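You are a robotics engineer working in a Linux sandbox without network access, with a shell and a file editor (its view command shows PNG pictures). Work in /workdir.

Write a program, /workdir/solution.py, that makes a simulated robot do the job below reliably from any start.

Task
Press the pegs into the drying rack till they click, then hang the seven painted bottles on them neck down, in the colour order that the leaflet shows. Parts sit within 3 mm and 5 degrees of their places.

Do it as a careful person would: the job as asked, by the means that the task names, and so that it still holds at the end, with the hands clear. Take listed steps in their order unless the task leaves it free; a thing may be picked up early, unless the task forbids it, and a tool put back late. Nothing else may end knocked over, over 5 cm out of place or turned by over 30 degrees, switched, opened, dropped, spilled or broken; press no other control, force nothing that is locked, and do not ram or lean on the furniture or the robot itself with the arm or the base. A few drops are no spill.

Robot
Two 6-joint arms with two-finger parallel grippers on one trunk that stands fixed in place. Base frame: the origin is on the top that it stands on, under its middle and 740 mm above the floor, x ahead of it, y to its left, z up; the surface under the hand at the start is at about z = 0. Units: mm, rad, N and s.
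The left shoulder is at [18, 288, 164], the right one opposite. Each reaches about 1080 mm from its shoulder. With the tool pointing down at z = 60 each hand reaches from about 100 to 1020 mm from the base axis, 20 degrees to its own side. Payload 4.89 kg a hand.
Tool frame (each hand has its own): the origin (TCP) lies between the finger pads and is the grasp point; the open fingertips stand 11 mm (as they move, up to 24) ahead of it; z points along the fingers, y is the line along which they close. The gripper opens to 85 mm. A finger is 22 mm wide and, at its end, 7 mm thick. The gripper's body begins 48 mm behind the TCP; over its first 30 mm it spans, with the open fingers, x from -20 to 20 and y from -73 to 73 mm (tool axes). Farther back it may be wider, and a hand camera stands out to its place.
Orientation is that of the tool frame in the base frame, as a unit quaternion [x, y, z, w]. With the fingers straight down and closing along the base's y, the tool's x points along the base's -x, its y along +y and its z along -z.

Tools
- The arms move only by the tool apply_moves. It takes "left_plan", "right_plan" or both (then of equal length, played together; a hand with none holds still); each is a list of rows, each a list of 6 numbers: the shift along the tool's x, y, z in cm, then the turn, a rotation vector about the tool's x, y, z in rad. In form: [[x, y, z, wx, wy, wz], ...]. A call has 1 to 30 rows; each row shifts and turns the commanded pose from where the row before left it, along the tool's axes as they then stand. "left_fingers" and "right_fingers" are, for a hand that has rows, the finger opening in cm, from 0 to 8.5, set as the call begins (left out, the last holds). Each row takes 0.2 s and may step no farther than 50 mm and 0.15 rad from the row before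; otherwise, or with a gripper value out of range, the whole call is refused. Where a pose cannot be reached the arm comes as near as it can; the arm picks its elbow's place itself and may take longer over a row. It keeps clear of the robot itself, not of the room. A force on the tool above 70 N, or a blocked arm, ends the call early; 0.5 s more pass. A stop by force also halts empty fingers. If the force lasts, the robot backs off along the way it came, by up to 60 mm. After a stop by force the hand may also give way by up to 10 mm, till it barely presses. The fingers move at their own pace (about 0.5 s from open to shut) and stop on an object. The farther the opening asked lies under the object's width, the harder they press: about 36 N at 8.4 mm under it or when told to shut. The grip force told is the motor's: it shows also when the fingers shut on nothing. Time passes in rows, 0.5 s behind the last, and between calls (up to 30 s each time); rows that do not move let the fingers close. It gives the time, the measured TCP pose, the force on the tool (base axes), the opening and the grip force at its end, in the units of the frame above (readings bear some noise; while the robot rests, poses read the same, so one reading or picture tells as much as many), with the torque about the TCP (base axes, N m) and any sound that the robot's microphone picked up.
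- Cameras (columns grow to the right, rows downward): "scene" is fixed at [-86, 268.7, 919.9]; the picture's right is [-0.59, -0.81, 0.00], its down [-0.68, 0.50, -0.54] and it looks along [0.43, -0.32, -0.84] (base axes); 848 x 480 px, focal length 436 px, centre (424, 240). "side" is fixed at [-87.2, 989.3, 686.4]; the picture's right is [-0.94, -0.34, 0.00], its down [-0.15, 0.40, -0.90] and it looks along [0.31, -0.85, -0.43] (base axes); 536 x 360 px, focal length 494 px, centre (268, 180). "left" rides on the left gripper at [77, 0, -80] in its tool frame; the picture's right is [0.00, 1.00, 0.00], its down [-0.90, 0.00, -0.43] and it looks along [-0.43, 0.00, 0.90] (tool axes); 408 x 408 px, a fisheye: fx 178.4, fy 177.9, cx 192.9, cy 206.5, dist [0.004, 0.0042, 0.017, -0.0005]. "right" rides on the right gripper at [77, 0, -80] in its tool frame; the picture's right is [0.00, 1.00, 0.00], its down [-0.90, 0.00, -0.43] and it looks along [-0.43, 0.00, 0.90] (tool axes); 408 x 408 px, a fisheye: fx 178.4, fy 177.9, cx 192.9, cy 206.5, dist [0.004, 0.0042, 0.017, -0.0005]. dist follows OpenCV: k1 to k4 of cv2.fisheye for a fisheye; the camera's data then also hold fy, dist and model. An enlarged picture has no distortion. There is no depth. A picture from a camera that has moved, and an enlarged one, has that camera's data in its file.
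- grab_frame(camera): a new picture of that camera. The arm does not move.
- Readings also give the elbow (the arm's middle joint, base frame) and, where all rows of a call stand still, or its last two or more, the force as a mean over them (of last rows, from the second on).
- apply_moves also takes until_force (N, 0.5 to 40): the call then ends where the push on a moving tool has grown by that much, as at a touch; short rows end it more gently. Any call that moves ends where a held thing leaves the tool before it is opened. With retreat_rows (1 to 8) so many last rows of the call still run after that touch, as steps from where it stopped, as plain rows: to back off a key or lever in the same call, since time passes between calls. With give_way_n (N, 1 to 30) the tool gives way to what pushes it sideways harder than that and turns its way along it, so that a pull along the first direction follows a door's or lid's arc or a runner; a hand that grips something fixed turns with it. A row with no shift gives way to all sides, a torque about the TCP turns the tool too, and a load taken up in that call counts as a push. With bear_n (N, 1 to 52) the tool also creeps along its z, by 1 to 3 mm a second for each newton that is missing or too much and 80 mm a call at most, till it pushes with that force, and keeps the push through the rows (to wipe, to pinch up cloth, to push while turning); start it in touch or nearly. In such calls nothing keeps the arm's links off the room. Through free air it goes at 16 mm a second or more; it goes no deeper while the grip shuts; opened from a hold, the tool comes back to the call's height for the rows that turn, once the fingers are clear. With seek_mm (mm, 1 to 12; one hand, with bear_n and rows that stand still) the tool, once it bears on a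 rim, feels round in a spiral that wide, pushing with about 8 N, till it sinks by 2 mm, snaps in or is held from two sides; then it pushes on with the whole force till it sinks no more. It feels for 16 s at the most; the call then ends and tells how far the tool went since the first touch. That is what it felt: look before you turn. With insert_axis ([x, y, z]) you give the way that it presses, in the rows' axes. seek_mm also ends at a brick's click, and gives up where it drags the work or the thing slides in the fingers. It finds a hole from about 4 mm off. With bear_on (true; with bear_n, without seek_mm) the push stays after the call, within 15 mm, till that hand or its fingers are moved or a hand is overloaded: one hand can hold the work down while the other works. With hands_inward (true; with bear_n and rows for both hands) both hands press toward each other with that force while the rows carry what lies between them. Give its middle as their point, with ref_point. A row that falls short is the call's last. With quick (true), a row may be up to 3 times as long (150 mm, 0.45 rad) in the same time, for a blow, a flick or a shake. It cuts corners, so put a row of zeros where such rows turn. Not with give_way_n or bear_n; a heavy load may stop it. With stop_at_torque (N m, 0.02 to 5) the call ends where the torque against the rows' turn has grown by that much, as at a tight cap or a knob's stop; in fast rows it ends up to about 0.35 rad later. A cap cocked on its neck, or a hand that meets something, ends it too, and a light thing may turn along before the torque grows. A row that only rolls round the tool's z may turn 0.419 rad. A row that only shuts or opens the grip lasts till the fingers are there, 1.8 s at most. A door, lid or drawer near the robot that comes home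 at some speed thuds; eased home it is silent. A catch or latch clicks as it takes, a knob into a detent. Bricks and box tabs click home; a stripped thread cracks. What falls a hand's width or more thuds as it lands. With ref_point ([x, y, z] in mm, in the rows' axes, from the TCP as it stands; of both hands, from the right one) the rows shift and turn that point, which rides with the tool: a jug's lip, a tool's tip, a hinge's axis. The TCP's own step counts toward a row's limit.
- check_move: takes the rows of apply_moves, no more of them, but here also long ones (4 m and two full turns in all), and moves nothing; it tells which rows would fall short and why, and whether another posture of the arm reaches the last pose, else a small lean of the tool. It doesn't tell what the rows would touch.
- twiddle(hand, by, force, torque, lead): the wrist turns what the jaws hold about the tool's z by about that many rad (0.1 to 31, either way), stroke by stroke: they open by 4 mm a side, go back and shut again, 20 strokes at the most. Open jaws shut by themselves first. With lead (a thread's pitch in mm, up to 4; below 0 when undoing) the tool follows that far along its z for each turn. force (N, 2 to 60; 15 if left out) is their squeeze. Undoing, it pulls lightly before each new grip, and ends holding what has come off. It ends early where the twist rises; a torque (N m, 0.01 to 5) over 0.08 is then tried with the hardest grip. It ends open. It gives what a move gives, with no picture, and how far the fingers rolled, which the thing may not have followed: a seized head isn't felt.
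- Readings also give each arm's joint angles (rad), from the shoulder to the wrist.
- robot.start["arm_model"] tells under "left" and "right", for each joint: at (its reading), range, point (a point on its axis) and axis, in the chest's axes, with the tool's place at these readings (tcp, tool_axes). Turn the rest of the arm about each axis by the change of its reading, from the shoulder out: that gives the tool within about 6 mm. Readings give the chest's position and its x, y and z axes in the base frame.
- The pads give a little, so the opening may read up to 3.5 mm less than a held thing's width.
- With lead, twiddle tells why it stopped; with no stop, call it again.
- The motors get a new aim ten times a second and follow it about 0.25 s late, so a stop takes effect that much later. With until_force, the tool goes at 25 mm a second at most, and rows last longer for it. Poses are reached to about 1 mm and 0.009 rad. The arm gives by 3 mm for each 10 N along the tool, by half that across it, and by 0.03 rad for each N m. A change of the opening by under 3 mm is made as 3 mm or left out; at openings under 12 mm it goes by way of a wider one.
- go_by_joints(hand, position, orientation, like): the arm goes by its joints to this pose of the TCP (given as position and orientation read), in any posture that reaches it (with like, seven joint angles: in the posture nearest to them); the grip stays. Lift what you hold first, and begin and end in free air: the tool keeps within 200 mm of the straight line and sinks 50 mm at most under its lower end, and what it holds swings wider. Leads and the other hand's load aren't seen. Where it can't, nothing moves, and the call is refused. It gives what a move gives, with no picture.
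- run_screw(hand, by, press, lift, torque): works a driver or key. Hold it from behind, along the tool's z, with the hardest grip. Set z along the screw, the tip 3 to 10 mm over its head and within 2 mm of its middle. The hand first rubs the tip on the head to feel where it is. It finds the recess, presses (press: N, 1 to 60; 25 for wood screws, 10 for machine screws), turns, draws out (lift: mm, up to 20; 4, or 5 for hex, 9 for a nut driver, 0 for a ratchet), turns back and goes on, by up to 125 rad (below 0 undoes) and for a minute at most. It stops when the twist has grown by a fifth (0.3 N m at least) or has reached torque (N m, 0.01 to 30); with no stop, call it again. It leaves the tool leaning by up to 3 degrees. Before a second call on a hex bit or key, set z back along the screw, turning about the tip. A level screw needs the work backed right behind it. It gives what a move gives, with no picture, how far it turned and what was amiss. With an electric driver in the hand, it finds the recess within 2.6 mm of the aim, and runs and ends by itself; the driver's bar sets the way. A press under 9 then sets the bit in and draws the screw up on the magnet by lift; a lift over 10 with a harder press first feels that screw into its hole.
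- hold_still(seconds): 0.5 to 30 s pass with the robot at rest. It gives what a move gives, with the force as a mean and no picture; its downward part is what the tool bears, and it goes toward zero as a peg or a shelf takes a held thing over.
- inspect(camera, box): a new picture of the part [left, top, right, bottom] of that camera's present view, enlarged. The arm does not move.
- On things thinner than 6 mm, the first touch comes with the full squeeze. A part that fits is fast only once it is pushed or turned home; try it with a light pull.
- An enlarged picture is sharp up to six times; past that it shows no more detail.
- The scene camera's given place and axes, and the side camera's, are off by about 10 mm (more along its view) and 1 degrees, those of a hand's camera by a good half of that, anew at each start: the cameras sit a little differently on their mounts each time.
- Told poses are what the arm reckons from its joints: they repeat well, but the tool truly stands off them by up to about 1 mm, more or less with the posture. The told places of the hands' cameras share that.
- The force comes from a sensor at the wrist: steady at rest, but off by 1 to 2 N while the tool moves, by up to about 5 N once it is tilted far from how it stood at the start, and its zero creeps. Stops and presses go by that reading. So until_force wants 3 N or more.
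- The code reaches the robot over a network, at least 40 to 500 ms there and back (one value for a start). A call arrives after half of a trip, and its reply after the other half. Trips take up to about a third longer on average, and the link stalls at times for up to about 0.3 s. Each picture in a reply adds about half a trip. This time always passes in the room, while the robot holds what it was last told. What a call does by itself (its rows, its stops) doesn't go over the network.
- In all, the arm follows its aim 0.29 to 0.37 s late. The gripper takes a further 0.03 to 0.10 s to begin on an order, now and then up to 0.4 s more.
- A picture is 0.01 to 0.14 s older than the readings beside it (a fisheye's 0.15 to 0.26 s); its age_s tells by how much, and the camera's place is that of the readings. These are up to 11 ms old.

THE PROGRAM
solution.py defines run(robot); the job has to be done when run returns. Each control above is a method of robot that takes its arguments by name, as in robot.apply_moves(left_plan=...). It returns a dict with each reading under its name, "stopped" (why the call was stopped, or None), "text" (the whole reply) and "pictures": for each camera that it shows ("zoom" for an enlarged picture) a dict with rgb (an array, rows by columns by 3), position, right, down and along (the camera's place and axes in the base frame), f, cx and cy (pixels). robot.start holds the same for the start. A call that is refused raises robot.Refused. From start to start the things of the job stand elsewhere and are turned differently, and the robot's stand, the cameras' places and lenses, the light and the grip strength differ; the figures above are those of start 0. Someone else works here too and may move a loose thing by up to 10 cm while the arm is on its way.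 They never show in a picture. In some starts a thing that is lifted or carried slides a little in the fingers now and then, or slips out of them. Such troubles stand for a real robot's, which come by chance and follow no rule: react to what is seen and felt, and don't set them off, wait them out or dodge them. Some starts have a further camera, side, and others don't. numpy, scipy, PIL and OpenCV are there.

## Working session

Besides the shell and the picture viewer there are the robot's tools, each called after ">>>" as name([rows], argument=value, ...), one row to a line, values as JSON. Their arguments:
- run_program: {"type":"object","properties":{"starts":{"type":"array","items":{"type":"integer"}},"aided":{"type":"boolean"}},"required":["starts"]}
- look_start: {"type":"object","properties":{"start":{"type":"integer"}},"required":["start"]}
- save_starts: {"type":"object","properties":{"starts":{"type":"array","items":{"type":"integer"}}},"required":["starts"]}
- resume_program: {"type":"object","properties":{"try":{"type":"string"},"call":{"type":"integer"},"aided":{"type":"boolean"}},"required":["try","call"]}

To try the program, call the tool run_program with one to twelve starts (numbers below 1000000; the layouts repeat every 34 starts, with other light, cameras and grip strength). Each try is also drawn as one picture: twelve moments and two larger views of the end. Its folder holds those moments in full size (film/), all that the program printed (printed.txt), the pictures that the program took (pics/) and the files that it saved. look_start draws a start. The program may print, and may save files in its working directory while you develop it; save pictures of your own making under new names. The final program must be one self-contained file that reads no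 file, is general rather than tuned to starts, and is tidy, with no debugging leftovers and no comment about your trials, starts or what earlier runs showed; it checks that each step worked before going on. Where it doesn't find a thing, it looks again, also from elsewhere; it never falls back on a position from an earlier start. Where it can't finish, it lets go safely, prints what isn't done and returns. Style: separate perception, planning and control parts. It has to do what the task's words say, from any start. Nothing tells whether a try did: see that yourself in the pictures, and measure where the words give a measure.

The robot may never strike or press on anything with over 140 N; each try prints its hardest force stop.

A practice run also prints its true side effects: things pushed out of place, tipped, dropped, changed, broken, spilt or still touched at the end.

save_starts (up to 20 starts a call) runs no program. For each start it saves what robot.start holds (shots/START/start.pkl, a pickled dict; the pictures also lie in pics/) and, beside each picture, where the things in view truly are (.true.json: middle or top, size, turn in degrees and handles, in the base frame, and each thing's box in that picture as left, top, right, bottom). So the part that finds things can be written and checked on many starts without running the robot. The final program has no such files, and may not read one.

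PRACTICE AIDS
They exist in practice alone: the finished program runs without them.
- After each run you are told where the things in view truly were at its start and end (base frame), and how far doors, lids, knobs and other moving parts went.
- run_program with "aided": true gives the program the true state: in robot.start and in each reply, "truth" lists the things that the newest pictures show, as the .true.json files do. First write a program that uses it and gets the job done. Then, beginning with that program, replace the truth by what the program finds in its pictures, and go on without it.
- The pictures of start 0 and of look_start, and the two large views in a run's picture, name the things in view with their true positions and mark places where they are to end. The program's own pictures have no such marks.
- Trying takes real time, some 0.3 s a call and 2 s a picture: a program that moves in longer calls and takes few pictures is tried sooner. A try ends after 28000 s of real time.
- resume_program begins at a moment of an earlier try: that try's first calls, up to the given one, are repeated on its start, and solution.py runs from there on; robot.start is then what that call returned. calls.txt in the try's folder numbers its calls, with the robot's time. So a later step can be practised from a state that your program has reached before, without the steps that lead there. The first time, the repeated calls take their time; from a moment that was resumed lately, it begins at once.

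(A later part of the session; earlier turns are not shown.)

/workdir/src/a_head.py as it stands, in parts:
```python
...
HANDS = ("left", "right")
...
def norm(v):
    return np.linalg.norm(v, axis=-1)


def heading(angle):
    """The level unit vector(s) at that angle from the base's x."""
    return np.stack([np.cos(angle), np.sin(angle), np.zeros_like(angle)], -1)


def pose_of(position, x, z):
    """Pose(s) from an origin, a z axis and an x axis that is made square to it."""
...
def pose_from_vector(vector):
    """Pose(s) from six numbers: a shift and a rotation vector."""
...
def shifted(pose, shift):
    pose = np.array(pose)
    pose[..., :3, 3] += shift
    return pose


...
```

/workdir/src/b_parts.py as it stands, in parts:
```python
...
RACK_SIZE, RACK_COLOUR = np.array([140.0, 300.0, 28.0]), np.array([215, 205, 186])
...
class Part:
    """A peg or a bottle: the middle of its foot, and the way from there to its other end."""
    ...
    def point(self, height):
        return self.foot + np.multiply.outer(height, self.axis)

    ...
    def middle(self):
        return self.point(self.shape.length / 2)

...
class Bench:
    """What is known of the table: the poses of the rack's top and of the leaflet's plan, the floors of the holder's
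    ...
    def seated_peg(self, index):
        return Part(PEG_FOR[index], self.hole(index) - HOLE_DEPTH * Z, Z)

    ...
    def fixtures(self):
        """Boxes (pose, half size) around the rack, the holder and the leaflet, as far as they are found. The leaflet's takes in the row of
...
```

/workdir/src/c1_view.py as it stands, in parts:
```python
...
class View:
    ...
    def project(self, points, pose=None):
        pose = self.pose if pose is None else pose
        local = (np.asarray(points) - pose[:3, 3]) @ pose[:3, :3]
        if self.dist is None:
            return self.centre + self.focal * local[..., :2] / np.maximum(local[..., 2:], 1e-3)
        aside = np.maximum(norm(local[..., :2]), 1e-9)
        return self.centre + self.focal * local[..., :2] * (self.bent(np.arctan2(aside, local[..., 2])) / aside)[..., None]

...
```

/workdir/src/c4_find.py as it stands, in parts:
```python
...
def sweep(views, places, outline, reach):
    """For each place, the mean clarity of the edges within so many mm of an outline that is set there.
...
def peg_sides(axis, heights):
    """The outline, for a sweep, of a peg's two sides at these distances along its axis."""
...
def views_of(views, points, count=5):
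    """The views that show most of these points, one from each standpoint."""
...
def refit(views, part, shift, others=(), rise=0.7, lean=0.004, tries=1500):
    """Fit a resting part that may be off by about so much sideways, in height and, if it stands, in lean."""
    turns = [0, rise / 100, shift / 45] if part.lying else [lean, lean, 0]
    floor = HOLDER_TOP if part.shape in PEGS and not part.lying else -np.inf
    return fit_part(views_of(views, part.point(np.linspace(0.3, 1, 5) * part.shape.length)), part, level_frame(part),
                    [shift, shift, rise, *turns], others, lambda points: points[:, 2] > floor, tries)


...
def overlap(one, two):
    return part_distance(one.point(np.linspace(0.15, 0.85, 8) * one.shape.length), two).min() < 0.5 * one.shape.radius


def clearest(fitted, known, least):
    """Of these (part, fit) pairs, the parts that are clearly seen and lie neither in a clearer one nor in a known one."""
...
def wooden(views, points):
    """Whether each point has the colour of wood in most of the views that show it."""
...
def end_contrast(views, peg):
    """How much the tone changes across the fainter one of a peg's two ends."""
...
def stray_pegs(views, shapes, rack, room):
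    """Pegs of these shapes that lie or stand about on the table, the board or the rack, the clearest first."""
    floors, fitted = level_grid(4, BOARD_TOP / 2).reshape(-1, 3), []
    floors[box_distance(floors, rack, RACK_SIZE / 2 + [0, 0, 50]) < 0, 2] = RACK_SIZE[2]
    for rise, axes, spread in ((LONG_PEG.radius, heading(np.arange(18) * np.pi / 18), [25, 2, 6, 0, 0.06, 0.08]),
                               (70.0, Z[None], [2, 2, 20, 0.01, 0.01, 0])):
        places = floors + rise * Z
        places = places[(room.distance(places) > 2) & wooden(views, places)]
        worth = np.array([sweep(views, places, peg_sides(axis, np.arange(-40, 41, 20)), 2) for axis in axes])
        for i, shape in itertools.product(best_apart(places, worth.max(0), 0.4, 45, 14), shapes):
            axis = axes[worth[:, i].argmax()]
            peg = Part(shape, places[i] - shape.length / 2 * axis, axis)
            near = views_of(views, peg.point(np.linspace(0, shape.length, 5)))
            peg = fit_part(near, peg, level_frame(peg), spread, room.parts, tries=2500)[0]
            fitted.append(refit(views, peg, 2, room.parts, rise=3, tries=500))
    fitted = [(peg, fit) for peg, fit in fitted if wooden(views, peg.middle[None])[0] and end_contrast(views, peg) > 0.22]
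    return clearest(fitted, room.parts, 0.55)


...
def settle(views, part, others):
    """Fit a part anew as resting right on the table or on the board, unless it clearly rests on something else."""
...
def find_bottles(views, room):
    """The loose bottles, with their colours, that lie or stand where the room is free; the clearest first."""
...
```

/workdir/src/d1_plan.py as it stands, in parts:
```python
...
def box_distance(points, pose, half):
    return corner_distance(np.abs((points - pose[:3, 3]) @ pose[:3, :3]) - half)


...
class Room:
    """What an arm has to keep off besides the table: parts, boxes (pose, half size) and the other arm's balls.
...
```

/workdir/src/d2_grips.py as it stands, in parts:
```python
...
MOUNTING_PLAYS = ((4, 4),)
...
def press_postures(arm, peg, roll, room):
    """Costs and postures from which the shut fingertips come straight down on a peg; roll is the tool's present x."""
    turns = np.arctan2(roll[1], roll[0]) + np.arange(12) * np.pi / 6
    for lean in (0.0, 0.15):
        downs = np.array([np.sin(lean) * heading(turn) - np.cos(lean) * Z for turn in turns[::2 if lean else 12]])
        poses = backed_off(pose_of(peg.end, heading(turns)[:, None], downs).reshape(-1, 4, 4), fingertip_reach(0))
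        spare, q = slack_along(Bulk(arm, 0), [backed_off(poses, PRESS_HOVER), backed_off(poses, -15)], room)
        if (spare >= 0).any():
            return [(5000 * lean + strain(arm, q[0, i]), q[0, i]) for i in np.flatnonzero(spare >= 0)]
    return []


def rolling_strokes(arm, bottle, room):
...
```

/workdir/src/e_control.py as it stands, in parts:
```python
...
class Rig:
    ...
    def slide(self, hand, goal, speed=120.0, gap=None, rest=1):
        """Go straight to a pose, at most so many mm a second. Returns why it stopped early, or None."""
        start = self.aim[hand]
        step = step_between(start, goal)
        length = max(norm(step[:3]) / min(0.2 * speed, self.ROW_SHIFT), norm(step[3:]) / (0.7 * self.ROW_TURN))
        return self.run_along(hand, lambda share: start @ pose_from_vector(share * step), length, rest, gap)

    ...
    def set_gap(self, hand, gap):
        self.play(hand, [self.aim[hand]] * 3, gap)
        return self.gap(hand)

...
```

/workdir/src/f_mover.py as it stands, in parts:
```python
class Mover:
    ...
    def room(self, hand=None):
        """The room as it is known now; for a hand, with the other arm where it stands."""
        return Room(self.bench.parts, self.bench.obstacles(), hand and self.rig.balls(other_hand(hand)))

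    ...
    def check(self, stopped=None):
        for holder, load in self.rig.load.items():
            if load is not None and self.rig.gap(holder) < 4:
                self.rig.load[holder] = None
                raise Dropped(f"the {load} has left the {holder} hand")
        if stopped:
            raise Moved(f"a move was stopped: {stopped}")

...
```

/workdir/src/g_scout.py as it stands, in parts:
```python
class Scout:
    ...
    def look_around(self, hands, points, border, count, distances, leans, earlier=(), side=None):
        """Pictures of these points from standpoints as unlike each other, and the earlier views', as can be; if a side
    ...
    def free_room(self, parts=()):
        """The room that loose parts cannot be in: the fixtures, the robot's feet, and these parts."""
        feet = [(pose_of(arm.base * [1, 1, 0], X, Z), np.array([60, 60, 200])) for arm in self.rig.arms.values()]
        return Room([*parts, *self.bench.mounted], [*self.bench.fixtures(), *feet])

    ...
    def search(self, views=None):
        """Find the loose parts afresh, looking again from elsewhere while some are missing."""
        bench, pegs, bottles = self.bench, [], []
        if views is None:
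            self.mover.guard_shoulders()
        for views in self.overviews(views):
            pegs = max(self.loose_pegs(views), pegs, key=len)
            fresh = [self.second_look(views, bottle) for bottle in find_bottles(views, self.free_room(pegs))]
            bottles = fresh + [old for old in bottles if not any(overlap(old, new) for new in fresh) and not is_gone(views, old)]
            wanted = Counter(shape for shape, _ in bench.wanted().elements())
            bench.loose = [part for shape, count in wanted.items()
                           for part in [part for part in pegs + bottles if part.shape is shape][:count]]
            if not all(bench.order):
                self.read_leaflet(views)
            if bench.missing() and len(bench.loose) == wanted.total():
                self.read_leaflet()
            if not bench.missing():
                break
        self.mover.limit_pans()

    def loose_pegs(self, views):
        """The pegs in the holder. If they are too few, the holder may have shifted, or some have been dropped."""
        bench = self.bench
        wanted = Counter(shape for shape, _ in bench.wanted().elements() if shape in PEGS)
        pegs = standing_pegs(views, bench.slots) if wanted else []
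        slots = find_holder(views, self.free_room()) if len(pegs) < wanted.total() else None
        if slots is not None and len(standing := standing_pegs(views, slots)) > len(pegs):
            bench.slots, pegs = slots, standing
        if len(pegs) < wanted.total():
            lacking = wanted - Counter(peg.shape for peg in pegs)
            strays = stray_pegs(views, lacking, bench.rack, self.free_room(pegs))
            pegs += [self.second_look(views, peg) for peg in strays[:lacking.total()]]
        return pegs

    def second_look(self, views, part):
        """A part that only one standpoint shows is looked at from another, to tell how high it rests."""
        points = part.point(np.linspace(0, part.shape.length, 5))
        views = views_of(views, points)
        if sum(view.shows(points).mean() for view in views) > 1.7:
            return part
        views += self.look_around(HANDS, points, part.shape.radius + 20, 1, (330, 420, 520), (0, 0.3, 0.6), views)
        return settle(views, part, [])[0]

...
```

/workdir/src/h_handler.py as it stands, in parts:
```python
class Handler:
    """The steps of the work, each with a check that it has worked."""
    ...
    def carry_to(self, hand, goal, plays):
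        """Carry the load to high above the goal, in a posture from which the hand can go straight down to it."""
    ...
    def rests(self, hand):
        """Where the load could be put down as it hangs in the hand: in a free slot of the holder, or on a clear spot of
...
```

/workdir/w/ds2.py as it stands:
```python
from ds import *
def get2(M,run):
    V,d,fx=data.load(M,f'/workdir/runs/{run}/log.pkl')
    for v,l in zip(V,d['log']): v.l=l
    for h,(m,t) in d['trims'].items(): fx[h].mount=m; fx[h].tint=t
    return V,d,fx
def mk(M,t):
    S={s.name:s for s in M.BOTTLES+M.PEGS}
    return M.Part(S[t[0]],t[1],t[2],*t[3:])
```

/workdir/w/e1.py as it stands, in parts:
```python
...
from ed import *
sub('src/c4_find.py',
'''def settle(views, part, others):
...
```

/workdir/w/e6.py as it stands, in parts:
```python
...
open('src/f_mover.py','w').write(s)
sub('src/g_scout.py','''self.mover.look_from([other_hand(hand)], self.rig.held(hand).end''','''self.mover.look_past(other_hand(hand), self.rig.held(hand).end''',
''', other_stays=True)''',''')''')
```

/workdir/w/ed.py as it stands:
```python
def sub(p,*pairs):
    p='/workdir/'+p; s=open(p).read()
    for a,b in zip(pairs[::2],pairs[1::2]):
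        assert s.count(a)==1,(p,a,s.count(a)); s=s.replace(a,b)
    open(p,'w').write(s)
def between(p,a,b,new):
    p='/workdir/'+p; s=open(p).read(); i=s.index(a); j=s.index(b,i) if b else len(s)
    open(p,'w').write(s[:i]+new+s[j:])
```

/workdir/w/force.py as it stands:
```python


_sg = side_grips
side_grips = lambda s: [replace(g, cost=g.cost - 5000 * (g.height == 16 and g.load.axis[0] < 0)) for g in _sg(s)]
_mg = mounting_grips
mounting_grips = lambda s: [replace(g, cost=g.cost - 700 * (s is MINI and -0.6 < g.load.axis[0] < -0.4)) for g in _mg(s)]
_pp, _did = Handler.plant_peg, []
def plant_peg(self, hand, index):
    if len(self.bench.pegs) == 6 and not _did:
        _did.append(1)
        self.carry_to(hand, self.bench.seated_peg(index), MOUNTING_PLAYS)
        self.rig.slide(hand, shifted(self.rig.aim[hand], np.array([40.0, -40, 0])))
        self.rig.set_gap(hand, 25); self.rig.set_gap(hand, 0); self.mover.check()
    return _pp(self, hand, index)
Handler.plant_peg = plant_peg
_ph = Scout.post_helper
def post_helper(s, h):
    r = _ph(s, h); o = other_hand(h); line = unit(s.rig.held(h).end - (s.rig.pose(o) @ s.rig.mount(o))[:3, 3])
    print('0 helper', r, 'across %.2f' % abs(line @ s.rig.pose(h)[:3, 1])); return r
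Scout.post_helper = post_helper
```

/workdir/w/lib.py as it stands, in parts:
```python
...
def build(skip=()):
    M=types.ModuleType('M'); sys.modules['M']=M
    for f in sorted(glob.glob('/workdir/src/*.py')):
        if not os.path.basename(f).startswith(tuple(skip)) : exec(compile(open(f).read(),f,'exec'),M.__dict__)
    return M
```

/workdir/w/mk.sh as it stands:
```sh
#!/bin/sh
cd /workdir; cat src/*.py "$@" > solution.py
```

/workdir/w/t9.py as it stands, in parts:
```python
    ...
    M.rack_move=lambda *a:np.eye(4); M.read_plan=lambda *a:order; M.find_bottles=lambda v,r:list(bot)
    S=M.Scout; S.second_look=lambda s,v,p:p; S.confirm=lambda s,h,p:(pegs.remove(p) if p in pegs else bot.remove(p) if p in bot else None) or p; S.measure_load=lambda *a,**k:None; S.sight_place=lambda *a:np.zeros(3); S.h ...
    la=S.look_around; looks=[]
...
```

```bash
cd /workdir/w; cat > q47.py <<'E'
# stray-peg finder on the overviews of logged runs
from ds2 import *
import sys,glob,time,os
T={'020_start2146':(285,-153,33),'020_start2159':(285,281,96),'020_start2163':(286,-414,14),'020_start2143':(285,240,96)}
M=build()
cl=M.clearest; seen=[]
def spy(f,k,l): seen[:]=f; return cl(f,k,l)
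M.clearest=spy
for run in sys.argv[1:]:
    V,d,fx=get2(M,run); groups=[]; last=-2
    for i,v in enumerate(V):
        if v.tag=='tile':
            if i!=last+1 or len(groups[-1])==24: groups.append([])
            groups[-1].append(v); last=i
    feet=[(M.pose_of([60,y,0],M.X,M.Z),np.array([60,60,200])) for y in (420,-420)]
    B=M.Bench(d['rack'],d['plan'],d['slots'])
    for W in groups[1:5]:
        mounted=[mk(M,t) for t in W[0].l['parts'] if M.box_distance(mk(M,t).middle,d['rack'],np.array([70,150,200]))<0 and abs(abs(mk(M,t).middle[0]-d['rack'][0,3])-36)<4 and not mk(M,t).lying]
        t=time.time(); F=M.stray_pegs(W,[M.SHORT_PEG],d['rack'],M.Room(mounted,B.fixtures()+feet)); c={id(p):f for p,f in seen}
        print(run[-4:],len(W),round(time.time()-t),[('OK ' if M.norm(p.middle-T[run])<12 else '')+f"{p.middle.round().astype(int).tolist()}{'L' if p.lying else 'U'} c{c[id(p)].clarity:.2f}/{c[id(p)].seen:.1f} e{M.end_contrast(W,p):.2f}" for p in F[:4]],flush=True)
    del V,d,groups,W
E
(python q47.py 020_start2146 020_start2159 > o1.txt 2>&1 &) ; python q47.py 020_start2163 020_start2143 > o2.txt 2>&1; sleep 20; cat o1.txt o2.txt
```

```text
2146 24 20 []
2146 24 19 ['[450, 512, 8]L c0.56/1.0 e0.52']
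2146 24 19 ['OK [287, -152, 34]L c0.85/2.7 e0.26']
2146 24 20 ['[398, 233, 14]L c0.61/3.5 e0.34']
2159 24 19 ['[238, 774, 10]L c0.86/1.0 e0.39', '[322, 774, 10]L c0.83/1.0 e0.36', '[303, 603, 9]L c0.63/1.5 e0.30', '[329, -295, 0]L c0.56/2.3 e0.27']
2159 24 18 []
2159 24 17 ['[330, -295, 1]L c0.62/2.1 e0.34']
2159 24 12 []
2163 24 20 ['OK [285, -412, 20]L c0.89/2.0 e0.70']
2163 24 19 ['OK [285, -413, 14]L c0.85/3.0 e0.75']
2163 24 21 ['OK [285, -415, 7]L c0.85/2.8 e0.90', '[331, -689, 9]L c0.81/1.0 e0.23']
2143 24 17 ['[309, 310, 118]U c0.57/2.0 e0.47']
2143 24 17 ['[694, 393, 9]L c0.71/1.0 e0.90']
2143 24 17 ['[285, 612, 9]L c0.57/1.0 e0.23']
2143 24 18 ['[382, -196, 0]L c0.58/3.0 e0.23', '[307, 307, 124]U c0.58/2.0 e0.30']
```

```bash
cd /workdir/w; cat > q48.py <<'E'
from ds2 import *
import sys,glob,time,os
T={'020_start2146':((285,-153,33),174),'020_start2159':((285,281,96),None),'020_start2163':((286,-414,14),0),'020_start2143':((285,240,96),None)}
M=build(); ims=[]
for run in sys.argv[1:]:
    V,d,fx=get2(M,run); groups=[]; last=-2
    for i,v in enumerate(V):
        if v.tag=='tile':
            if i!=last+1 or len(groups[-1])==24: groups.append([])
            groups[-1].append(v); last=i
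    mid,yaw=T[run]; mid=np.array(mid,float)+[0,0,1]; ax=M.Z if yaw is None else M.heading(np.radians(yaw+90.))
    for W in groups[1:5]:
        mounted=[mk(M,t) for t in W[0].l['parts'] if M.box_distance(mk(M,t).middle,d['rack'],np.array([70,150,200]))<0 and abs(abs(mk(M,t).middle[0]-d['rack'][0,3])-36)<4 and not mk(M,t).lying]
        for a in ([ax] if yaw is None else [M.heading(np.radians(float(yaw)))]):
            p=M.Part(M.SHORT_PEG,mid-67.5*a,a); q,f=M.refit(W,p,2,mounted,rise=3,tries=500)
            print(run[-4:],'sweep %.2f'%M.sweep(W,mid[None],M.peg_sides(a,np.arange(-40,41,20)),2)[0],'wood',M.wooden(W,p.point(np.array([20,45,67.,90,115]))).astype(int),f'c{f.clarity:.2f}/{f.seen:.1f} e{M.end_contrast(W,q):.2f}',(q.middle-mid).round(1),flush=True)
        if W is groups[1]:
            for v in M.views_of(W,p.point(np.linspace(0,135,5)),3):
                c=v.project(mid).round().astype(int); im=cv2.copyMakeBorder(v.rgb[...,::-1],150,150,150,150,0); ims.append(im[c[1]:c[1]+300,c[0]:c[0]+300])
    del V,d,groups,W
ims=[i for i in ims if i.shape==(300,300,3)]; ims+=[ims[0]*0]*(-len(ims)%3)
cv2.imwrite('a.png',np.vstack([np.hstack(ims[i:i+3]) for i in range(0,len(ims),3)]))
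E
python q48.py 020_start2146 020_start2159 020_start2143
```

```text
2146 sweep 0.05 wood [1 0 1 0 0] c0.05/2.3 e1.06 [-0.2 -0.2  0.2]
2146 sweep 0.04 wood [0 0 1 0 0] c0.07/2.4 e0.86 [ 0.7  0.  -0. ]
2146 sweep 0.06 wood [0 0 1 0 0] c0.08/2.3 e0.72 [ 0.3 -0.2  0.4]
2146 sweep 0.06 wood [0 0 1 0 0] c0.05/2.7 e0.71 [-0.4  0.4  0. ]
2159 sweep 0.84 wood [1 1 1 1 1] c0.89/2.0 e0.22 [ 1.   1.1 -1.1]
2159 sweep 0.59 wood [1 1 1 1 1] c0.88/1.5 e0.23 [1.8 1.1 0.2]
2159 sweep 0.62 wood [1 1 1 1 1] c0.86/2.0 e0.01 [ 1.8  1.3 -1.9]
2159 sweep 0.66 wood [1 1 1 1 1] c0.88/1.5 e0.02 [0.9 1.2 0.2]
2143 sweep 0.83 wood [1 1 1 1 1] c0.83/1.5 e0.07 [-1.4 -0.5 -1.1]
2143 sweep 0.83 wood [1 1 1 1 1] c0.83/2.0 e0.06 [-1.  -0.  -0.5]
2143 sweep 0.76 wood [1 1 1 1 1] c0.84/2.0 e0.02 [-1.3  0.1 -1. ]
2143 sweep 0.85 wood [1 1 1 1 1] c0.86/2.0 e0.11 [-1.1 -0.1 -1.8]
```

View /workdir/w/a.png

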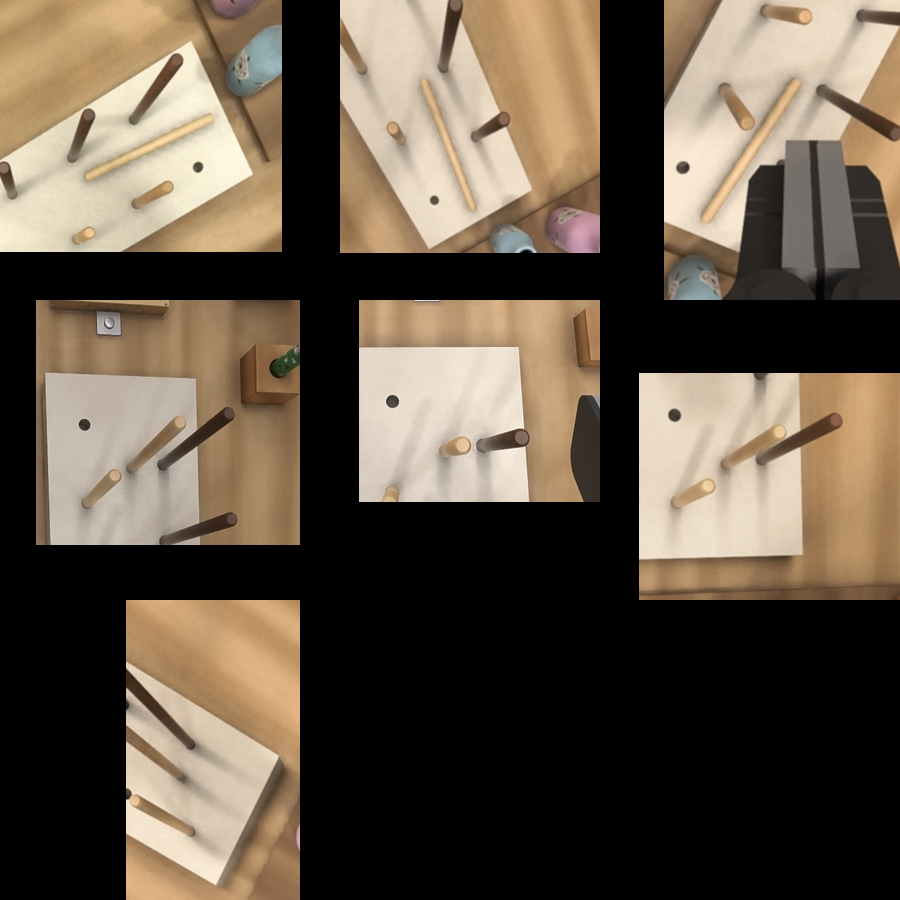

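```bash
cd /workdir/w; python - <<'E'
from ed import sub,between
sub('src/c4_find.py','''    fitted = [(peg, fit) for peg, fit in fitted if wooden(views, peg.middle[None])[0] and end_contrast(views, peg) > 0.22]
    return clearest(fitted, room.parts, 0.55)
''','''
    def plausible(peg, fit):
        # The grain and the edges of wooden things look like the sides of a peg that lies on them, but have no ends.
        on_wood = peg.lying and peg.middle[2] < RACK_SIZE[2]
        return wooden(views, peg.middle[None])[0] and (end_contrast(views, peg) > 0.22 if on_wood else fit.clarity > 0.68)

    return clearest([pair for pair in fitted if plausible(*pair)], room.parts, 0.55)
''')
sub('src/g_scout.py','''            strays = stray_pegs(views, lacking, bench.rack, self.free_room(pegs))
            pegs += [self.second_look(views, peg) for peg in strays[:lacking.total()]]''','''            room = self.free_room(pegs)
            strays = stray_pegs(views, lacking, bench.rack, room)[:lacking.total() + 2]
            fitted = [settle(self.second_look(views, peg) or views, peg, room.parts) for peg in strays]
            pegs += clearest(fitted, room.parts, 0.55)[:lacking.total()]''',
'''            fresh = [self.second_look(views, bottle) for bottle in find_bottles(views, self.free_room(pegs))]
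''','''            fresh = [settle(both, bottle, [])[0] if (both := self.second_look(views, bottle)) else bottle
                     for bottle in find_bottles(views, self.free_room(pegs))]
''',
'''"""A part that only one standpoint shows is looked at from another, to tell how high it rests."""''','''"""For a part that only one standpoint shows: that view and one from another, which tell how high it rests."""''',
'''            return part
        views += self.look_around(HANDS, points, part.shape.radius + 20, 1, (330, 420, 520), (0, 0.3, 0.6), views)
        return settle(views, part, [])[0]
''','''            return []
        return views + self.look_around(HANDS, points, part.shape.radius + 20, 1, (330, 420, 520), (0, 0.3, 0.6), views)
''')
E
sed -i 's/S.second_look=lambda s,v,p:p/S.second_look=lambda s,v,p:[]/' t9.py; grep -n second_look dev.py h*.py; ./mk.sh
sed -i 's/f"{p.middle.round().astype(int).tolist()}{/f"{p.middle.round().astype(int).tolist()} s{(z:=M.settle(W,p,mounted))[0].middle[2]:.0f}:{z[1].clarity:.2f} {/' q47.py
(python q47.py 020_start2146 020_start2159 > o1.txt 2>&1 &) ; python q47.py 020_start2163 020_start2143 > o2.txt 2>&1; sleep 20; cat o1.txt o2.txt; cat dev.py | head -70
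```

```text
dev.py:16:        tag=[n for n in names if n in('overview','trim_cameras','read_leaflet','second_look','confirm','measure_load','sight_place','look_at_rack')]
2146 24 21 []
2146 24 20 ['[450, 512, 8] s5:0.57 L c0.56/1.0 e0.52']
2146 24 21 ['OK [287, -152, 34] s34:0.85 L c0.85/2.7 e0.26']
2146 24 20 ['OK [287, -152, 33] s33:0.82 L c0.82/3.0 e0.20', '[398, 233, 14] s14:0.60 L c0.61/3.5 e0.34']
2159 24 18 ['OK [286, 282, 95] s95:0.89 U c0.89/2.0 e0.21', '[238, 774, 10] s5:0.79 L c0.86/1.0 e0.39', '[322, 774, 10] s5:0.81 L c0.83/1.0 e0.36', '[303, 603, 9] s5:0.60 L c0.63/1.5 e0.30']
2159 24 18 ['OK [287, 281, 100] s100:0.86 U c0.85/1.5 e0.19']
2159 24 18 ['[330, -295, 1] s5:0.65 L c0.62/2.1 e0.34']
2159 24 10 ['OK [286, 282, 97] s97:0.91 U c0.91/1.5 e0.02']
2163 24 21 ['OK [285, -412, 20] s14:0.84 L c0.89/2.0 e0.70']
2163 24 21 ['OK [285, -413, 14] s14:0.86 L c0.85/3.0 e0.75']
2163 24 22 ['OK [285, -415, 7] s14:0.86 L c0.85/2.8 e0.90', '[331, -689, 9] s5:0.81 L c0.81/1.0 e0.23']
2143 24 17 ['OK [284, 240, 95] s96:0.83 U c0.83/1.5 e0.10']
2143 24 16 ['OK [284, 241, 96] s96:0.86 U c0.86/2.0 e0.04', '[694, 393, 9] s5:0.72 L c0.71/1.0 e0.90', '[320, 372, 125] s125:0.69 U c0.68/1.0 e0.12']
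2143 24 17 ['OK [284, 240, 95] s96:0.86 U c0.86/2.0 e0.02', '[285, 612, 9] s5:0.58 L c0.57/1.0 e0.23']
2143 24 18 ['OK [285, 241, 94] s94:0.86 U c0.86/2.0 e0.13', '[382, -196, 0] s5:0.55 L c0.58/3.0 e0.23']


# ---- development logging ----
import pickle,contextlib,traceback,sys,time
_run=run
def run(robot):
    LOG=[]; J=[]; np.set_printoptions(suppress=True,precision=1,linewidth=250)
    def T(): return round(J[0].rig.state['time'])
    ji=Job.__init__
    def init(s,r): ji(s,r); J.append(s)
    Job.__init__=init
    vo=Rig.view_of
    def view_of(s,pic,cam):
        v=vo(s,pic,cam); f=sys._getframe(); names=[]
        while f: names.append(f.f_code.co_name); f=f.f_back
        tag=[n for n in names if n in('overview','trim_cameras','read_leaflet','second_look','confirm','measure_load','sight_place','look_at_rack')]
        tag={'overview':'tile','trim_cameras':'cal','measure_load':'load'}.get(tag[0],tag[0]) if tag else ''
        LOG.append(dict(tag=tag,camera=cam,rgb=v.rgb,told=v.told,focal=v.focal,centre=v.centre,dist=v.dist,balls=v.balls.astype(np.float32),tcp=s.pose(cam),tcps={h:s.pose(h) for h in HANDS},time=s.state['time'],gap=s.gap(cam),
            held={h:(p.shape.name,p.foot,p.axis) for h in HANDS if s.load[h] is not None for p in [s.held(h)]},
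            parts=[(p.shape.name,p.foot,p.axis,p.colour) for p in J[0].bench.parts],truth=s.last_truth))
        return v
    Rig.view_of=view_of; Rig.last_truth=None
    class R:
        def __getattr__(s,k):
            f=getattr(robot,k)
            if k not in('inspect','grab_frame'): return f
            def g(**a):
                r=f(**a); Rig.last_truth=r.get('truth'); return r
            return g
    def near(p):
        ts=[t for t in Rig.last_truth or [] if t['name']==p.shape.name]
        if not ts: return ''
        t=min(ts,key=lambda t:norm(t['centre']-p.middle)); return f" err {p.middle-t['centre']} tilt {np.degrees(angle_between(p.axis,Z)):.1f}/{t['tilt']}"
    def wrap(owner,name,say):
        f=owner[name] if isinstance(owner,dict) else getattr(owner,name)
        def g(*a,**k):
            r=f(*a,**k); m=say(r,*a,**k)
            if m: print(T(),name,m)
            return r
        owner.__setitem__(name,g) if isinstance(owner,dict) else setattr(owner,name,g)
    G=globals(); last={}
    wrap(G,'refit',lambda r,*a,**k:last.update(fit=r[1]))
    wrap(G,'fit_outline',lambda r,*a,**k:last.update(out=r))
    cs=lambda f:f'c{f.clarity:.2f}/{f.seen:.1f}'
    wrap(G,'calibrate',lambda r,*a:f'{r[0][:3,3]} {np.degrees(np.arctan2(r[0][1,0],r[0][0,0])):.2f} {r[1]}')
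    wrap(G,'fit_load',lambda r,V,p,t:f'{len(V)} {cs(r[1])} foot {(r[0].foot-p.foot)@t[:3,:3]} end {(r[0].end-p.end)@t[:3,:3]}'+near(r[0]))
    wrap(Scout,'search',lambda r,s,*a:f'{s.bench.order} missing {[(k[0].name,k[1]) for k in s.bench.missing()]} '+str([(str(p),p.middle.round().tolist(),'L'*int(p.lying)) for p in s.bench.loose if p.shape in BOTTLES or p.lying]))
    wrap(Scout,'confirm',lambda r,s,h,p:f'{cs(last["fit"])} {r.middle-p.middle}'+near(r))
    wrap(Scout,'sight_place',lambda r,s,h,i,*a:f'{a} {cs(last["out"])} {r@s.rig.pose(h)[:3,:3]}')
    wrap(Scout,'hanging_at',lambda r,s,V,i:f'{i} {cs(last["fit"])} '+(f'{r} {r.middle-s.bench.hung_bottle(i).middle}'+near(r) if r else 'none'))
    wrap(Job,'next_errand',lambda r,s:f'==== {r[0]} {r[1].part} {r[1].part.middle.round()} {r[1].pick.hand} {r[1].pick.grip.height:.0f} {r[1].pick.grip.load.axis} > {r[1].mount.hand} {r[1].mount.grip.load.axis}')
    wrap(Rig,'feel',lambda r,s,h,g,f,**k:f'short {(g[:3,3]-s.pose(h)[:3,3])@g[:3,:3]} F {s.force(h)} rot {1000*step_between(s.pose(h),g)[3:]}' if r else '')
    wrap(Rig,'press',lambda r,s,h,*a:f'{r} z {s.pose(h)[2,3]-24:.1f} F {s.force(h)}')
    wrap(Rig,'weigh',lambda r,s,h:f'{r:.1f}')
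    wrap(Rig,'would_reach',lambda r,s,h,w:'' if r else f'NO {h} {np.round(w[-1],2).tolist()}')
    wrap(G,'rack_move',lambda r,V,rack,c:f'{cs(last["out"])} '+('none' if r is None else f'{(r@rack)[:3,3]} by {(r@rack-rack)[:3,3]}'))
    wrap(Handler,'set_down',lambda r,s,h:'done')
    with open('out.txt','w',buffering=1) as f, contextlib.redirect_stdout(f):
        try: _run(R())
        except Exception: traceback.print_exc(file=f)
        print('END',T())
    B=J[0].bench
    pickle.dump(dict(log=LOG,rack=B.rack,plan=B.plan,slots=B.slots,order=B.order,trims={h:(t.mount,t.tint) for h,t in J[0].rig.trims.items()}),open('log.pkl','wb'))
    print('\n'.join(l[:160] for l in open('out.txt').read().split('\n') if l and not l[0].isdigit())[-900:])
```

```bash
cd /workdir/w; python - <<'E'
s=open('force.py').read()
i=s.index('_pp, _did'); j=s.index('Handler.plant_peg = plant_peg')
s=s[:i]+'''_pp, _did = Handler.plant_peg, []
def plant_peg(self, hand, index):
    k = len(self.bench.pegs)
    if k in (1, 5) and k not in _did:
        _did.append(k); rig = self.rig
        start = rig.aim[hand][:3, 3].copy()
        self.carry_to(hand, self.bench.seated_peg(index), MOUNTING_PLAYS)
        back = (start - rig.aim[hand][:3, 3]) * [1, 1, 0] * (0.6 if k == 1 else 0.3)
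        rig.slide(hand, shifted(rig.aim[hand], back) @ pose_from_vector([0, 0, 0, 0, 0.06 * (k == 1) + 0.01, 0]))
        rig.set_gap(hand, 25); rig.set_gap(hand, 0); self.mover.check()
    return _pp(self, hand, index)
'''+s[j:]
open('force.py','w').write(s)
E
./mk.sh; python t9.py 1 4 17; cd ..; w/mk.sh w/force.py w/dev.py; python -c "import solution"
```

```text
1 750 286 22 [5, 5, 3] OK
4 741 283 24 [5, 5, 3] OK
17 784 290 40 [5, 5, 3] OK
```

>>> run_program(starts=[2146,2159,2163,2143,2150,2168], aided=true)

```text
start 2146: the program ran to its end; ended at 1682 s after 995 calls; force stops 0; side effects: none; picture: runs/021_start2146/film.png
truly, at the start (base frame, mm): mini bottle middle [250.0, -466.0, 59.0], turned -90.0 degrees; mini bottle middle [254.0, -403.0, 59.0], turned 141.0 degrees; mini bottle middle [298.0, -276.0, 59.0], turned 162.0 degrees; mini bottle middle [138.0, -310.0, 20.0], turned -87.0 degrees; cordial bottle middle [325.0, -530.0, 74.0], turned 175.0 degrees; cordial bottle middle [371.0, -298.0, 74.0], turned -180.0 degrees; cordial bottle middle [373.0, -677.0, 65.0], turned 121.0 degrees; short peg middle [460.0, -299.0, 80.0], turned -90.0 degrees; short peg middle [460.0, -383.0, 80.0], turned -90.0 degrees; short peg middle [460.0, -425.0, 80.0], turned -90.0 degrees; short peg middle [460.0, -551.0, 80.0], turned -90.0 degrees; long peg middle [460.0, -341.0, 95.0], turned -90.0 degrees; long peg middle [460.0, -467.0, 95.0], turned -90.0 degrees; long peg middle [460.0, -509.0, 95.0], turned -90.0 degrees; drying rack leaflet middle [614.0, -169.0, 133.0], turned -92.0 degrees; fingertip dauber middle [432.0, 75.0, 50.0], turned -90.0 degrees
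truly, at the end (base frame, mm): mini bottle middle [243.0, 19.0, 98.0], turned 105.0 degrees; mini bottle middle [245.0, -49.0, 98.0], turned -110.0 degrees; mini bottle middle [244.0, -118.0, 98.0], turned 167.0 degrees; mini bottle middle [244.0, -188.0, 98.0], turned 1.0 degrees; cordial bottle middle [317.0, -154.0, 113.0], turned -85.0 degrees; cordial bottle middle [317.0, -84.0, 113.0], turned 14.0 degrees; cordial bottle middle [317.0, -14.0, 113.0], turned -46.0 degrees; short peg middle [244.0, 20.0, 75.0], turned -44.0 degrees; short peg middle [244.0, -50.0, 75.0], turned -28.0 degrees; short peg middle [244.0, -190.0, 75.0], turned 153.0 degrees; short peg middle [244.0, -120.0, 75.0], turned -14.0 degrees; long peg middle [316.0, -15.0, 90.0], turned -44.0 degrees; long peg middle [316.0, -155.0, 90.0], turned 40.0 degrees; long peg middle [316.0, -85.0, 90.0], turned -31.0 degrees; drying rack middle [280.0, -85.0, 14.0], turned -90.0 degrees; fingertip dauber middle [432.0, 75.0, 50.0], turned -90.0 degrees
Setback: the long peg has left the right hand.
Setback: the long peg is not seen in its place.
Setback: a move was stopped: stopped in row 3 (right hand): the held thing left the tool; the commanded pose is now the measured one.
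Setback: the right hand missed the long peg: the fingers shut to 35 mm.
Setback: the long peg is not seen in its place.
Setback: the short peg has left the right hand.
All pegs are pressed home and all bottles hang.
END 1682

start 2159: the program ran to its end; ended at 1277 s after 795 calls; force stops 0; side effects: none; picture: runs/021_start2159/film.png
truly, at the start (base frame, mm): mini bottle middle [320.0, -118.0, 59.0], turned -30.0 degrees; mini bottle middle [269.0, -227.0, 59.0], turned -99.0 degrees; mini bottle middle [139.0, -14.0, 20.0], turned -91.0 degrees; mini bottle middle [401.0, -55.0, 59.0], turned -112.0 degrees; cordial bottle middle [391.0, -231.0, 74.0], turned -69.0 degrees; cordial bottle middle [315.0, -40.0, 74.0], turned 57.0 degrees; cordial bottle middle [353.0, -349.0, 65.0], turned -82.0 degrees; short peg middle [460.0, 1.0, 80.0], turned -90.0 degrees; short peg middle [460.0, -83.0, 80.0], turned -90.0 degrees; short peg middle [460.0, -125.0, 80.0], turned -90.0 degrees; short peg middle [460.0, -251.0, 80.0], turned -90.0 degrees; long peg middle [460.0, -41.0, 95.0], turned -90.0 degrees; long peg middle [460.0, -167.0, 95.0], turned -90.0 degrees; long peg middle [460.0, -209.0, 95.0], turned -90.0 degrees; drying rack leaflet middle [609.0, 132.0, 133.0], turned -88.0 degrees; bottle board middle [350.0, -125.0, 22.0], turned -90.0 degrees
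truly, at the end (base frame, mm): mini bottle middle [318.0, -117.0, 59.0], turned -29.0 degrees; mini bottle middle [267.0, -226.0, 59.0], turned -99.0 degrees; mini bottle middle [139.0, -14.0, 20.0], turned -91.0 degrees; mini bottle middle [398.0, -54.0, 59.0], turned -111.0 degrees; cordial bottle middle [389.0, -230.0, 74.0], turned -69.0 degrees; cordial bottle middle [312.0, -39.0, 74.0], turned 58.0 degrees; cordial bottle middle [353.0, -349.0, 65.0], turned -82.0 degrees; short peg middle [244.0, 250.0, 75.0], turned -64.0 degrees; short peg middle [244.0, 180.0, 75.0], turned -59.0 degrees; short peg middle [244.0, 110.0, 75.0], turned -56.0 degrees; short peg middle [244.0, 320.0, 75.0], turned 8.0 degrees; long peg middle [316.0, 285.0, 90.0], turned -60.0 degrees; long peg middle [433.0, -63.0, 14.0], turned 1.0 degrees; long peg middle [316.0, 215.0, 90.0], turned -47.0 degrees; drying rack leaflet middle [610.0, 132.0, 133.0], turned -88.0 degrees; bottle board middle [348.0, -124.0, 22.0], turned -90.0 degrees
Setback: the long peg has left the right hand.
Setback: the short peg has left the right hand.
Setback: no part that is wanted next is in reach.
Setback: no part that is wanted next is in reach.
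Setback: no part that is wanted next is in reach.
Setback: no part that is wanted next is in reach.
Stopping: there were too many setbacks in a row.
Not done: the long peg for place 3 is not pressed home; the cordial bottle for place 1 is not hung; the cordial bottle for place 2 is not hung; the cordial bott
END 1276

start 2163: the program ran to its end; ended at 2734 s after 1712 calls; force stops 0; side effects: none; picture: runs/021_start2163/film.png
truly, at the start (base frame, mm): mini bottle middle [226.0, -600.0, 59.0], turned 87.0 degrees; mini bottle middle [147.0, -675.0, 20.0], turned 92.0 degrees; mini bottle middle [304.0, -580.0, 59.0], turned -89.0 degrees; mini bottle middle [224.0, -459.0, 59.0], turned -172.0 degrees; cordial bottle middle [430.0, -782.0, 24.0], turned 177.0 degrees; cordial bottle middle [365.0, -473.0, 74.0], turned -79.0 degrees; cordial bottle middle [489.0, -785.0, 24.0], turned 4.0 degrees; short peg middle [460.0, -399.0, 80.0], turned -90.0 degrees; short peg middle [460.0, -483.0, 80.0], turned -90.0 degrees; short peg middle [460.0, -525.0, 80.0], turned -90.0 degrees; short peg middle [460.0, -651.0, 80.0], turned -90.0 degrees; long peg middle [460.0, -441.0, 95.0], turned -90.0 degrees; long peg middle [460.0, -567.0, 95.0], turned -90.0 degrees; long peg middle [460.0, -609.0, 95.0], turned -90.0 degrees; fingertip dauber middle [432.0, -25.0, 50.0], turned -90.0 degrees; pink bottle middle [430.0, 200.0, 40.0], turned 0.0 degrees
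truly, at the end (base frame, mm): mini bottle middle [245.0, -288.0, 98.0], turned -148.0 degrees; mini bottle middle [244.0, -149.0, 98.0], turned 92.0 degrees; mini bottle middle [244.0, -220.0, 98.0], turned 74.0 degrees; mini bottle middle [246.0, -81.0, 98.0], turned -7.0 degrees; cordial bottle middle [316.0, -255.0, 113.0], turned -106.0 degrees; cordial bottle middle [318.0, -185.0, 113.0], turned -163.0 degrees; cordial bottle middle [317.0, -115.0, 113.0], turned -40.0 degrees; short peg middle [244.0, -80.0, 75.0], turned -29.0 degrees; short peg middle [244.0, -150.0, 75.0], turned -27.0 degrees; short peg middle [244.0, -290.0, 75.0], turned 64.0 degrees; short peg middle [244.0, -220.0, 75.0], turned -28.0 degrees; long peg middle [316.0, -255.0, 90.0], turned -158.0 degrees; long peg middle [316.0, -185.0, 90.0], turned -29.0 degrees; long peg middle [316.0, -115.0, 90.0], turned -15.0 degrees; fingertip dauber middle [433.0, -26.0, 50.0], turned -90.0 degrees
 the force on the tool changed by as much as was asked; the commanded pose now lies on 
Setback: the right hand missed the long peg: stopped in row 9 (right hand): the force on the tool changed by as much as was asked; the commanded pose now lies o
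Setback: the right hand missed the long peg: stopped in row 9 (right hand): the force on the tool changed by as much as was asked; the commanded pose now lies o
Setback: the right hand missed the long peg: the fingers shut to 0 mm.
Setback: the short peg has left the right hand.
Setback: the right hand missed the short peg: the fingers shut to 0 mm.
Setback: the short peg is not seen in its place.
Setback: the right hand missed the short peg: the fingers shut to 0 mm.
Setback: the right hand missed the short peg: the fingers shut to 0 mm.
Setback: no part that is wanted next is in reach.
All pegs are pressed home and all bottles hang.
END 2733

start 2143: the program ran to its end; ended at 1402 s after 691 calls; force stops 0; side effects: none; picture: runs/021_start2143/film.png
truly, at the start (base frame, mm): mini bottle middle [235.0, -170.0, 59.0], turned 1.0 degrees; mini bottle middle [310.0, -140.0, 59.0], turned 130.0 degrees; mini bottle middle [149.0, 96.0, 20.0], turned 91.0 degrees; mini bottle middle [234.0, -75.0, 59.0], turned 65.0 degrees; cordial bottle middle [527.0, -117.0, 65.0], turned 14.0 degrees; cordial bottle middle [299.0, 81.0, 74.0], turned 177.0 degrees; cordial bottle middle [475.0, -255.0, 65.0], turned -100.0 degrees; short peg middle [460.0, 101.0, 80.0], turned -90.0 degrees; short peg middle [460.0, 17.0, 80.0], turned -90.0 degrees; short peg middle [460.0, -25.0, 80.0], turned -90.0 degrees; short peg middle [460.0, -151.0, 80.0], turned -90.0 degrees; long peg middle [460.0, 59.0, 95.0], turned -90.0 degrees; long peg middle [460.0, -67.0, 95.0], turned -90.0 degrees; long peg middle [460.0, -109.0, 95.0], turned -90.0 degrees; drying rack leaflet middle [607.0, 157.0, 133.0], turned -90.0 degrees; bottle board middle [350.0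, -25.0, 22.0], turned -90.0 degrees
truly, at the end (base frame, mm): mini bottle middle [245.0, 418.0, 98.0], turned -166.0 degrees; mini bottle middle [245.0, 349.0, 98.0], turned 20.0 degrees; mini bottle middle [244.0, 280.0, 98.0], turned 99.0 degrees; mini bottle middle [245.0, 210.0, 98.0], turned -48.0 degrees; cordial bottle middle [317.0, 386.0, 113.0], turned -164.0 degrees; cordial bottle middle [316.0, 315.0, 113.0], turned 48.0 degrees; cordial bottle middle [317.0, 245.0, 113.0], turned -80.0 degrees; short peg middle [244.0, 210.0, 75.0], turned -75.0 degrees; short peg middle [244.0, 420.0, 75.0], turned 45.0 degrees; short peg middle [244.0, 280.0, 75.0], turned -84.0 degrees; short peg middle [244.0, 350.0, 75.0], turned -31.0 degrees; long peg middle [316.0, 385.0, 90.0], turned -46.0 degrees; long peg middle [316.0, 245.0, 90.0], turned -77.0 degrees; long peg middle [316.0, 315.0, 90.0], turned -45.0 degrees; drying rack leaflet middle [608.0, 157.0, 133.0], turned -90.0 degrees; drying rack middle [280.0, 315.0, 14.0], turned -90.0 degrees
Setback: the long peg has left the left hand.
Setback: the short peg has left the right hand.
All pegs are pressed home and all bottles hang.
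END 1402

start 2150: the program ran to its end; ended at 2671 s after 1511 calls; force stops 0; side effects: none; picture: runs/021_start2150/film.png
truly, at the start (base frame, mm): mini bottle middle [211.0, -281.0, 59.0], turned -172.0 degrees; mini bottle middle [300.0, -259.0, 59.0], turned -115.0 degrees; mini bottle middle [145.0, -17.0, 19.0], turned 88.0 degrees; mini bottle middle [136.0, -73.0, 20.0], turned -91.0 degrees; cordial bottle middle [380.0, -354.0, 65.0], turned -47.0 degrees; cordial bottle middle [327.0, -30.0, 74.0], turned 58.0 degrees; cordial bottle middle [406.0, -173.0, 74.0], turned 95.0 degrees; short peg middle [460.0, 1.0, 80.0], turned -90.0 degrees; short peg middle [460.0, -83.0, 80.0], turned -90.0 degrees; short peg middle [460.0, -125.0, 80.0], turned -90.0 degrees; short peg middle [460.0, -251.0, 80.0], turned -90.0 degrees; long peg middle [460.0, -41.0, 95.0], turned -90.0 degrees; long peg middle [460.0, -167.0, 95.0], turned -90.0 degrees; long peg middle [460.0, -209.0, 95.0], turned -90.0 degrees; drying rack leaflet middle [624.0, 128.0, 133.0], turned -93.0 degrees; bottle board middle [350.0, -125.0, 22.0], turned -90.0 degrees
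truly, at the end (base frame, mm): mini bottle middle [244.0, 112.0, 98.0], turned 111.0 degrees; mini bottle middle [244.0, 250.0, 98.0], turned 160.0 degrees; mini bottle middle [244.0, 179.0, 98.0], turned 29.0 degrees; mini bottle middle [244.0, 320.0, 98.0], turned 165.0 degrees; cordial bottle middle [315.0, 145.0, 113.0], turned -163.0 degrees; cordial bottle middle [318.0, 214.0, 113.0], turned 120.0 degrees; cordial bottle middle [317.0, 285.0, 113.0], turned 100.0 degrees; short peg middle [244.0, 250.0, 75.0], turned -60.0 degrees; short peg middle [244.0, 180.0, 75.0], turned -61.0 degrees; short peg middle [244.0, 110.0, 75.0], turned -60.0 degrees; short peg middle [244.0, 321.0, 75.0], turned -91.0 degrees; long peg middle [316.0, 285.0, 90.0], turned -60.0 degrees; long peg middle [316.0, 145.0, 90.0], turned -154.0 degrees; long peg middle [316.0, 215.0, 90.0], turned -60.0 degrees
Setback: the long peg has left the right hand.
Setback: the short peg has left the right hand.
Setback: the right hand missed the long peg: the fingers shut to 0 mm.
Setback: no part that is wanted next is in reach.
Setback: no part that is wanted next is in reach.
Setback: no part that is wanted next is in reach.
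Setback: no part that is wanted next is in reach.
All pegs are pressed home and all bottles hang.
END 2671

start 2168: the program ran to its end; ended at 1354 s after 805 calls; force stops 0; side effects: none; picture: runs/021_start2168/film.png
truly, at the start (base frame, mm): mini bottle middle [287.0, -249.0, 59.0], turned -89.0 degrees; mini bottle middle [397.0, -80.0, 59.0], turned -152.0 degrees; mini bottle middle [253.0, -74.0, 59.0], turned 71.0 degrees; mini bottle middle [318.0, -315.0, 59.0], turned 151.0 degrees; cordial bottle middle [337.0, -440.0, 65.0], turned -119.0 degrees; cordial bottle middle [257.0, -157.0, 74.0], turned -165.0 degrees; cordial bottle middle [370.0, -238.0, 74.0], turned 8.0 degrees; short peg middle [460.0, -99.0, 80.0], turned -90.0 degrees; short peg middle [460.0, -183.0, 80.0], turned -90.0 degrees; short peg middle [460.0, -225.0, 80.0], turned -90.0 degrees; short peg middle [460.0, -351.0, 80.0], turned -90.0 degrees; long peg middle [460.0, -141.0, 95.0], turned -90.0 degrees; long peg middle [460.0, -267.0, 95.0], turned -90.0 degrees; long peg middle [460.0, -309.0, 95.0], turned -90.0 degrees; drying rack leaflet middle [622.0, 22.0, 133.0], turned -91.0 degrees; bottle board middle [350.0, -225.0, 22.0], turned -90.0 degrees
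truly, at the end (base frame, mm): mini bottle middle [244.0, 220.0, 98.0], turned 135.0 degrees; mini bottle middle [244.0, 149.0, 98.0], turned -87.0 degrees; mini bottle middle [247.0, 80.0, 98.0], turned 33.0 degrees; mini bottle middle [246.0, 10.0, 98.0], turned -106.0 degrees; cordial bottle middle [315.0, 46.0, 113.0], turned -121.0 degrees; cordial bottle middle [315.0, 115.0, 113.0], turned -16.0 degrees; cordial bottle middle [314.0, 184.0, 113.0], turned 173.0 degrees; short peg middle [244.0, 220.0, 75.0], turned -45.0 degrees; short peg middle [244.0, 150.0, 75.0], turned -45.0 degrees; short peg middle [244.0, 80.0, 75.0], turned -53.0 degrees; short peg middle [244.0, 10.0, 75.0], turned -30.0 degrees; long peg middle [316.0, 185.0, 90.0], turned -61.0 degrees; long peg middle [316.0, 45.0, 90.0], turned 146.0 degrees; long peg middle [316.0, 115.0, 90.0], turned -29.0 degrees; drying rack middle [280.0, 115.0, 14.0], turned -90.0 degrees; fingertip dauber middle [431.0, 275.0, 50.0], turned -90.0 degrees
Setback: the long peg has left the right hand.
Setback: the long peg is not seen in its place.
Setback: the short peg has left the right hand.
All pegs are pressed home and all bottles hang.
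END 1354
```

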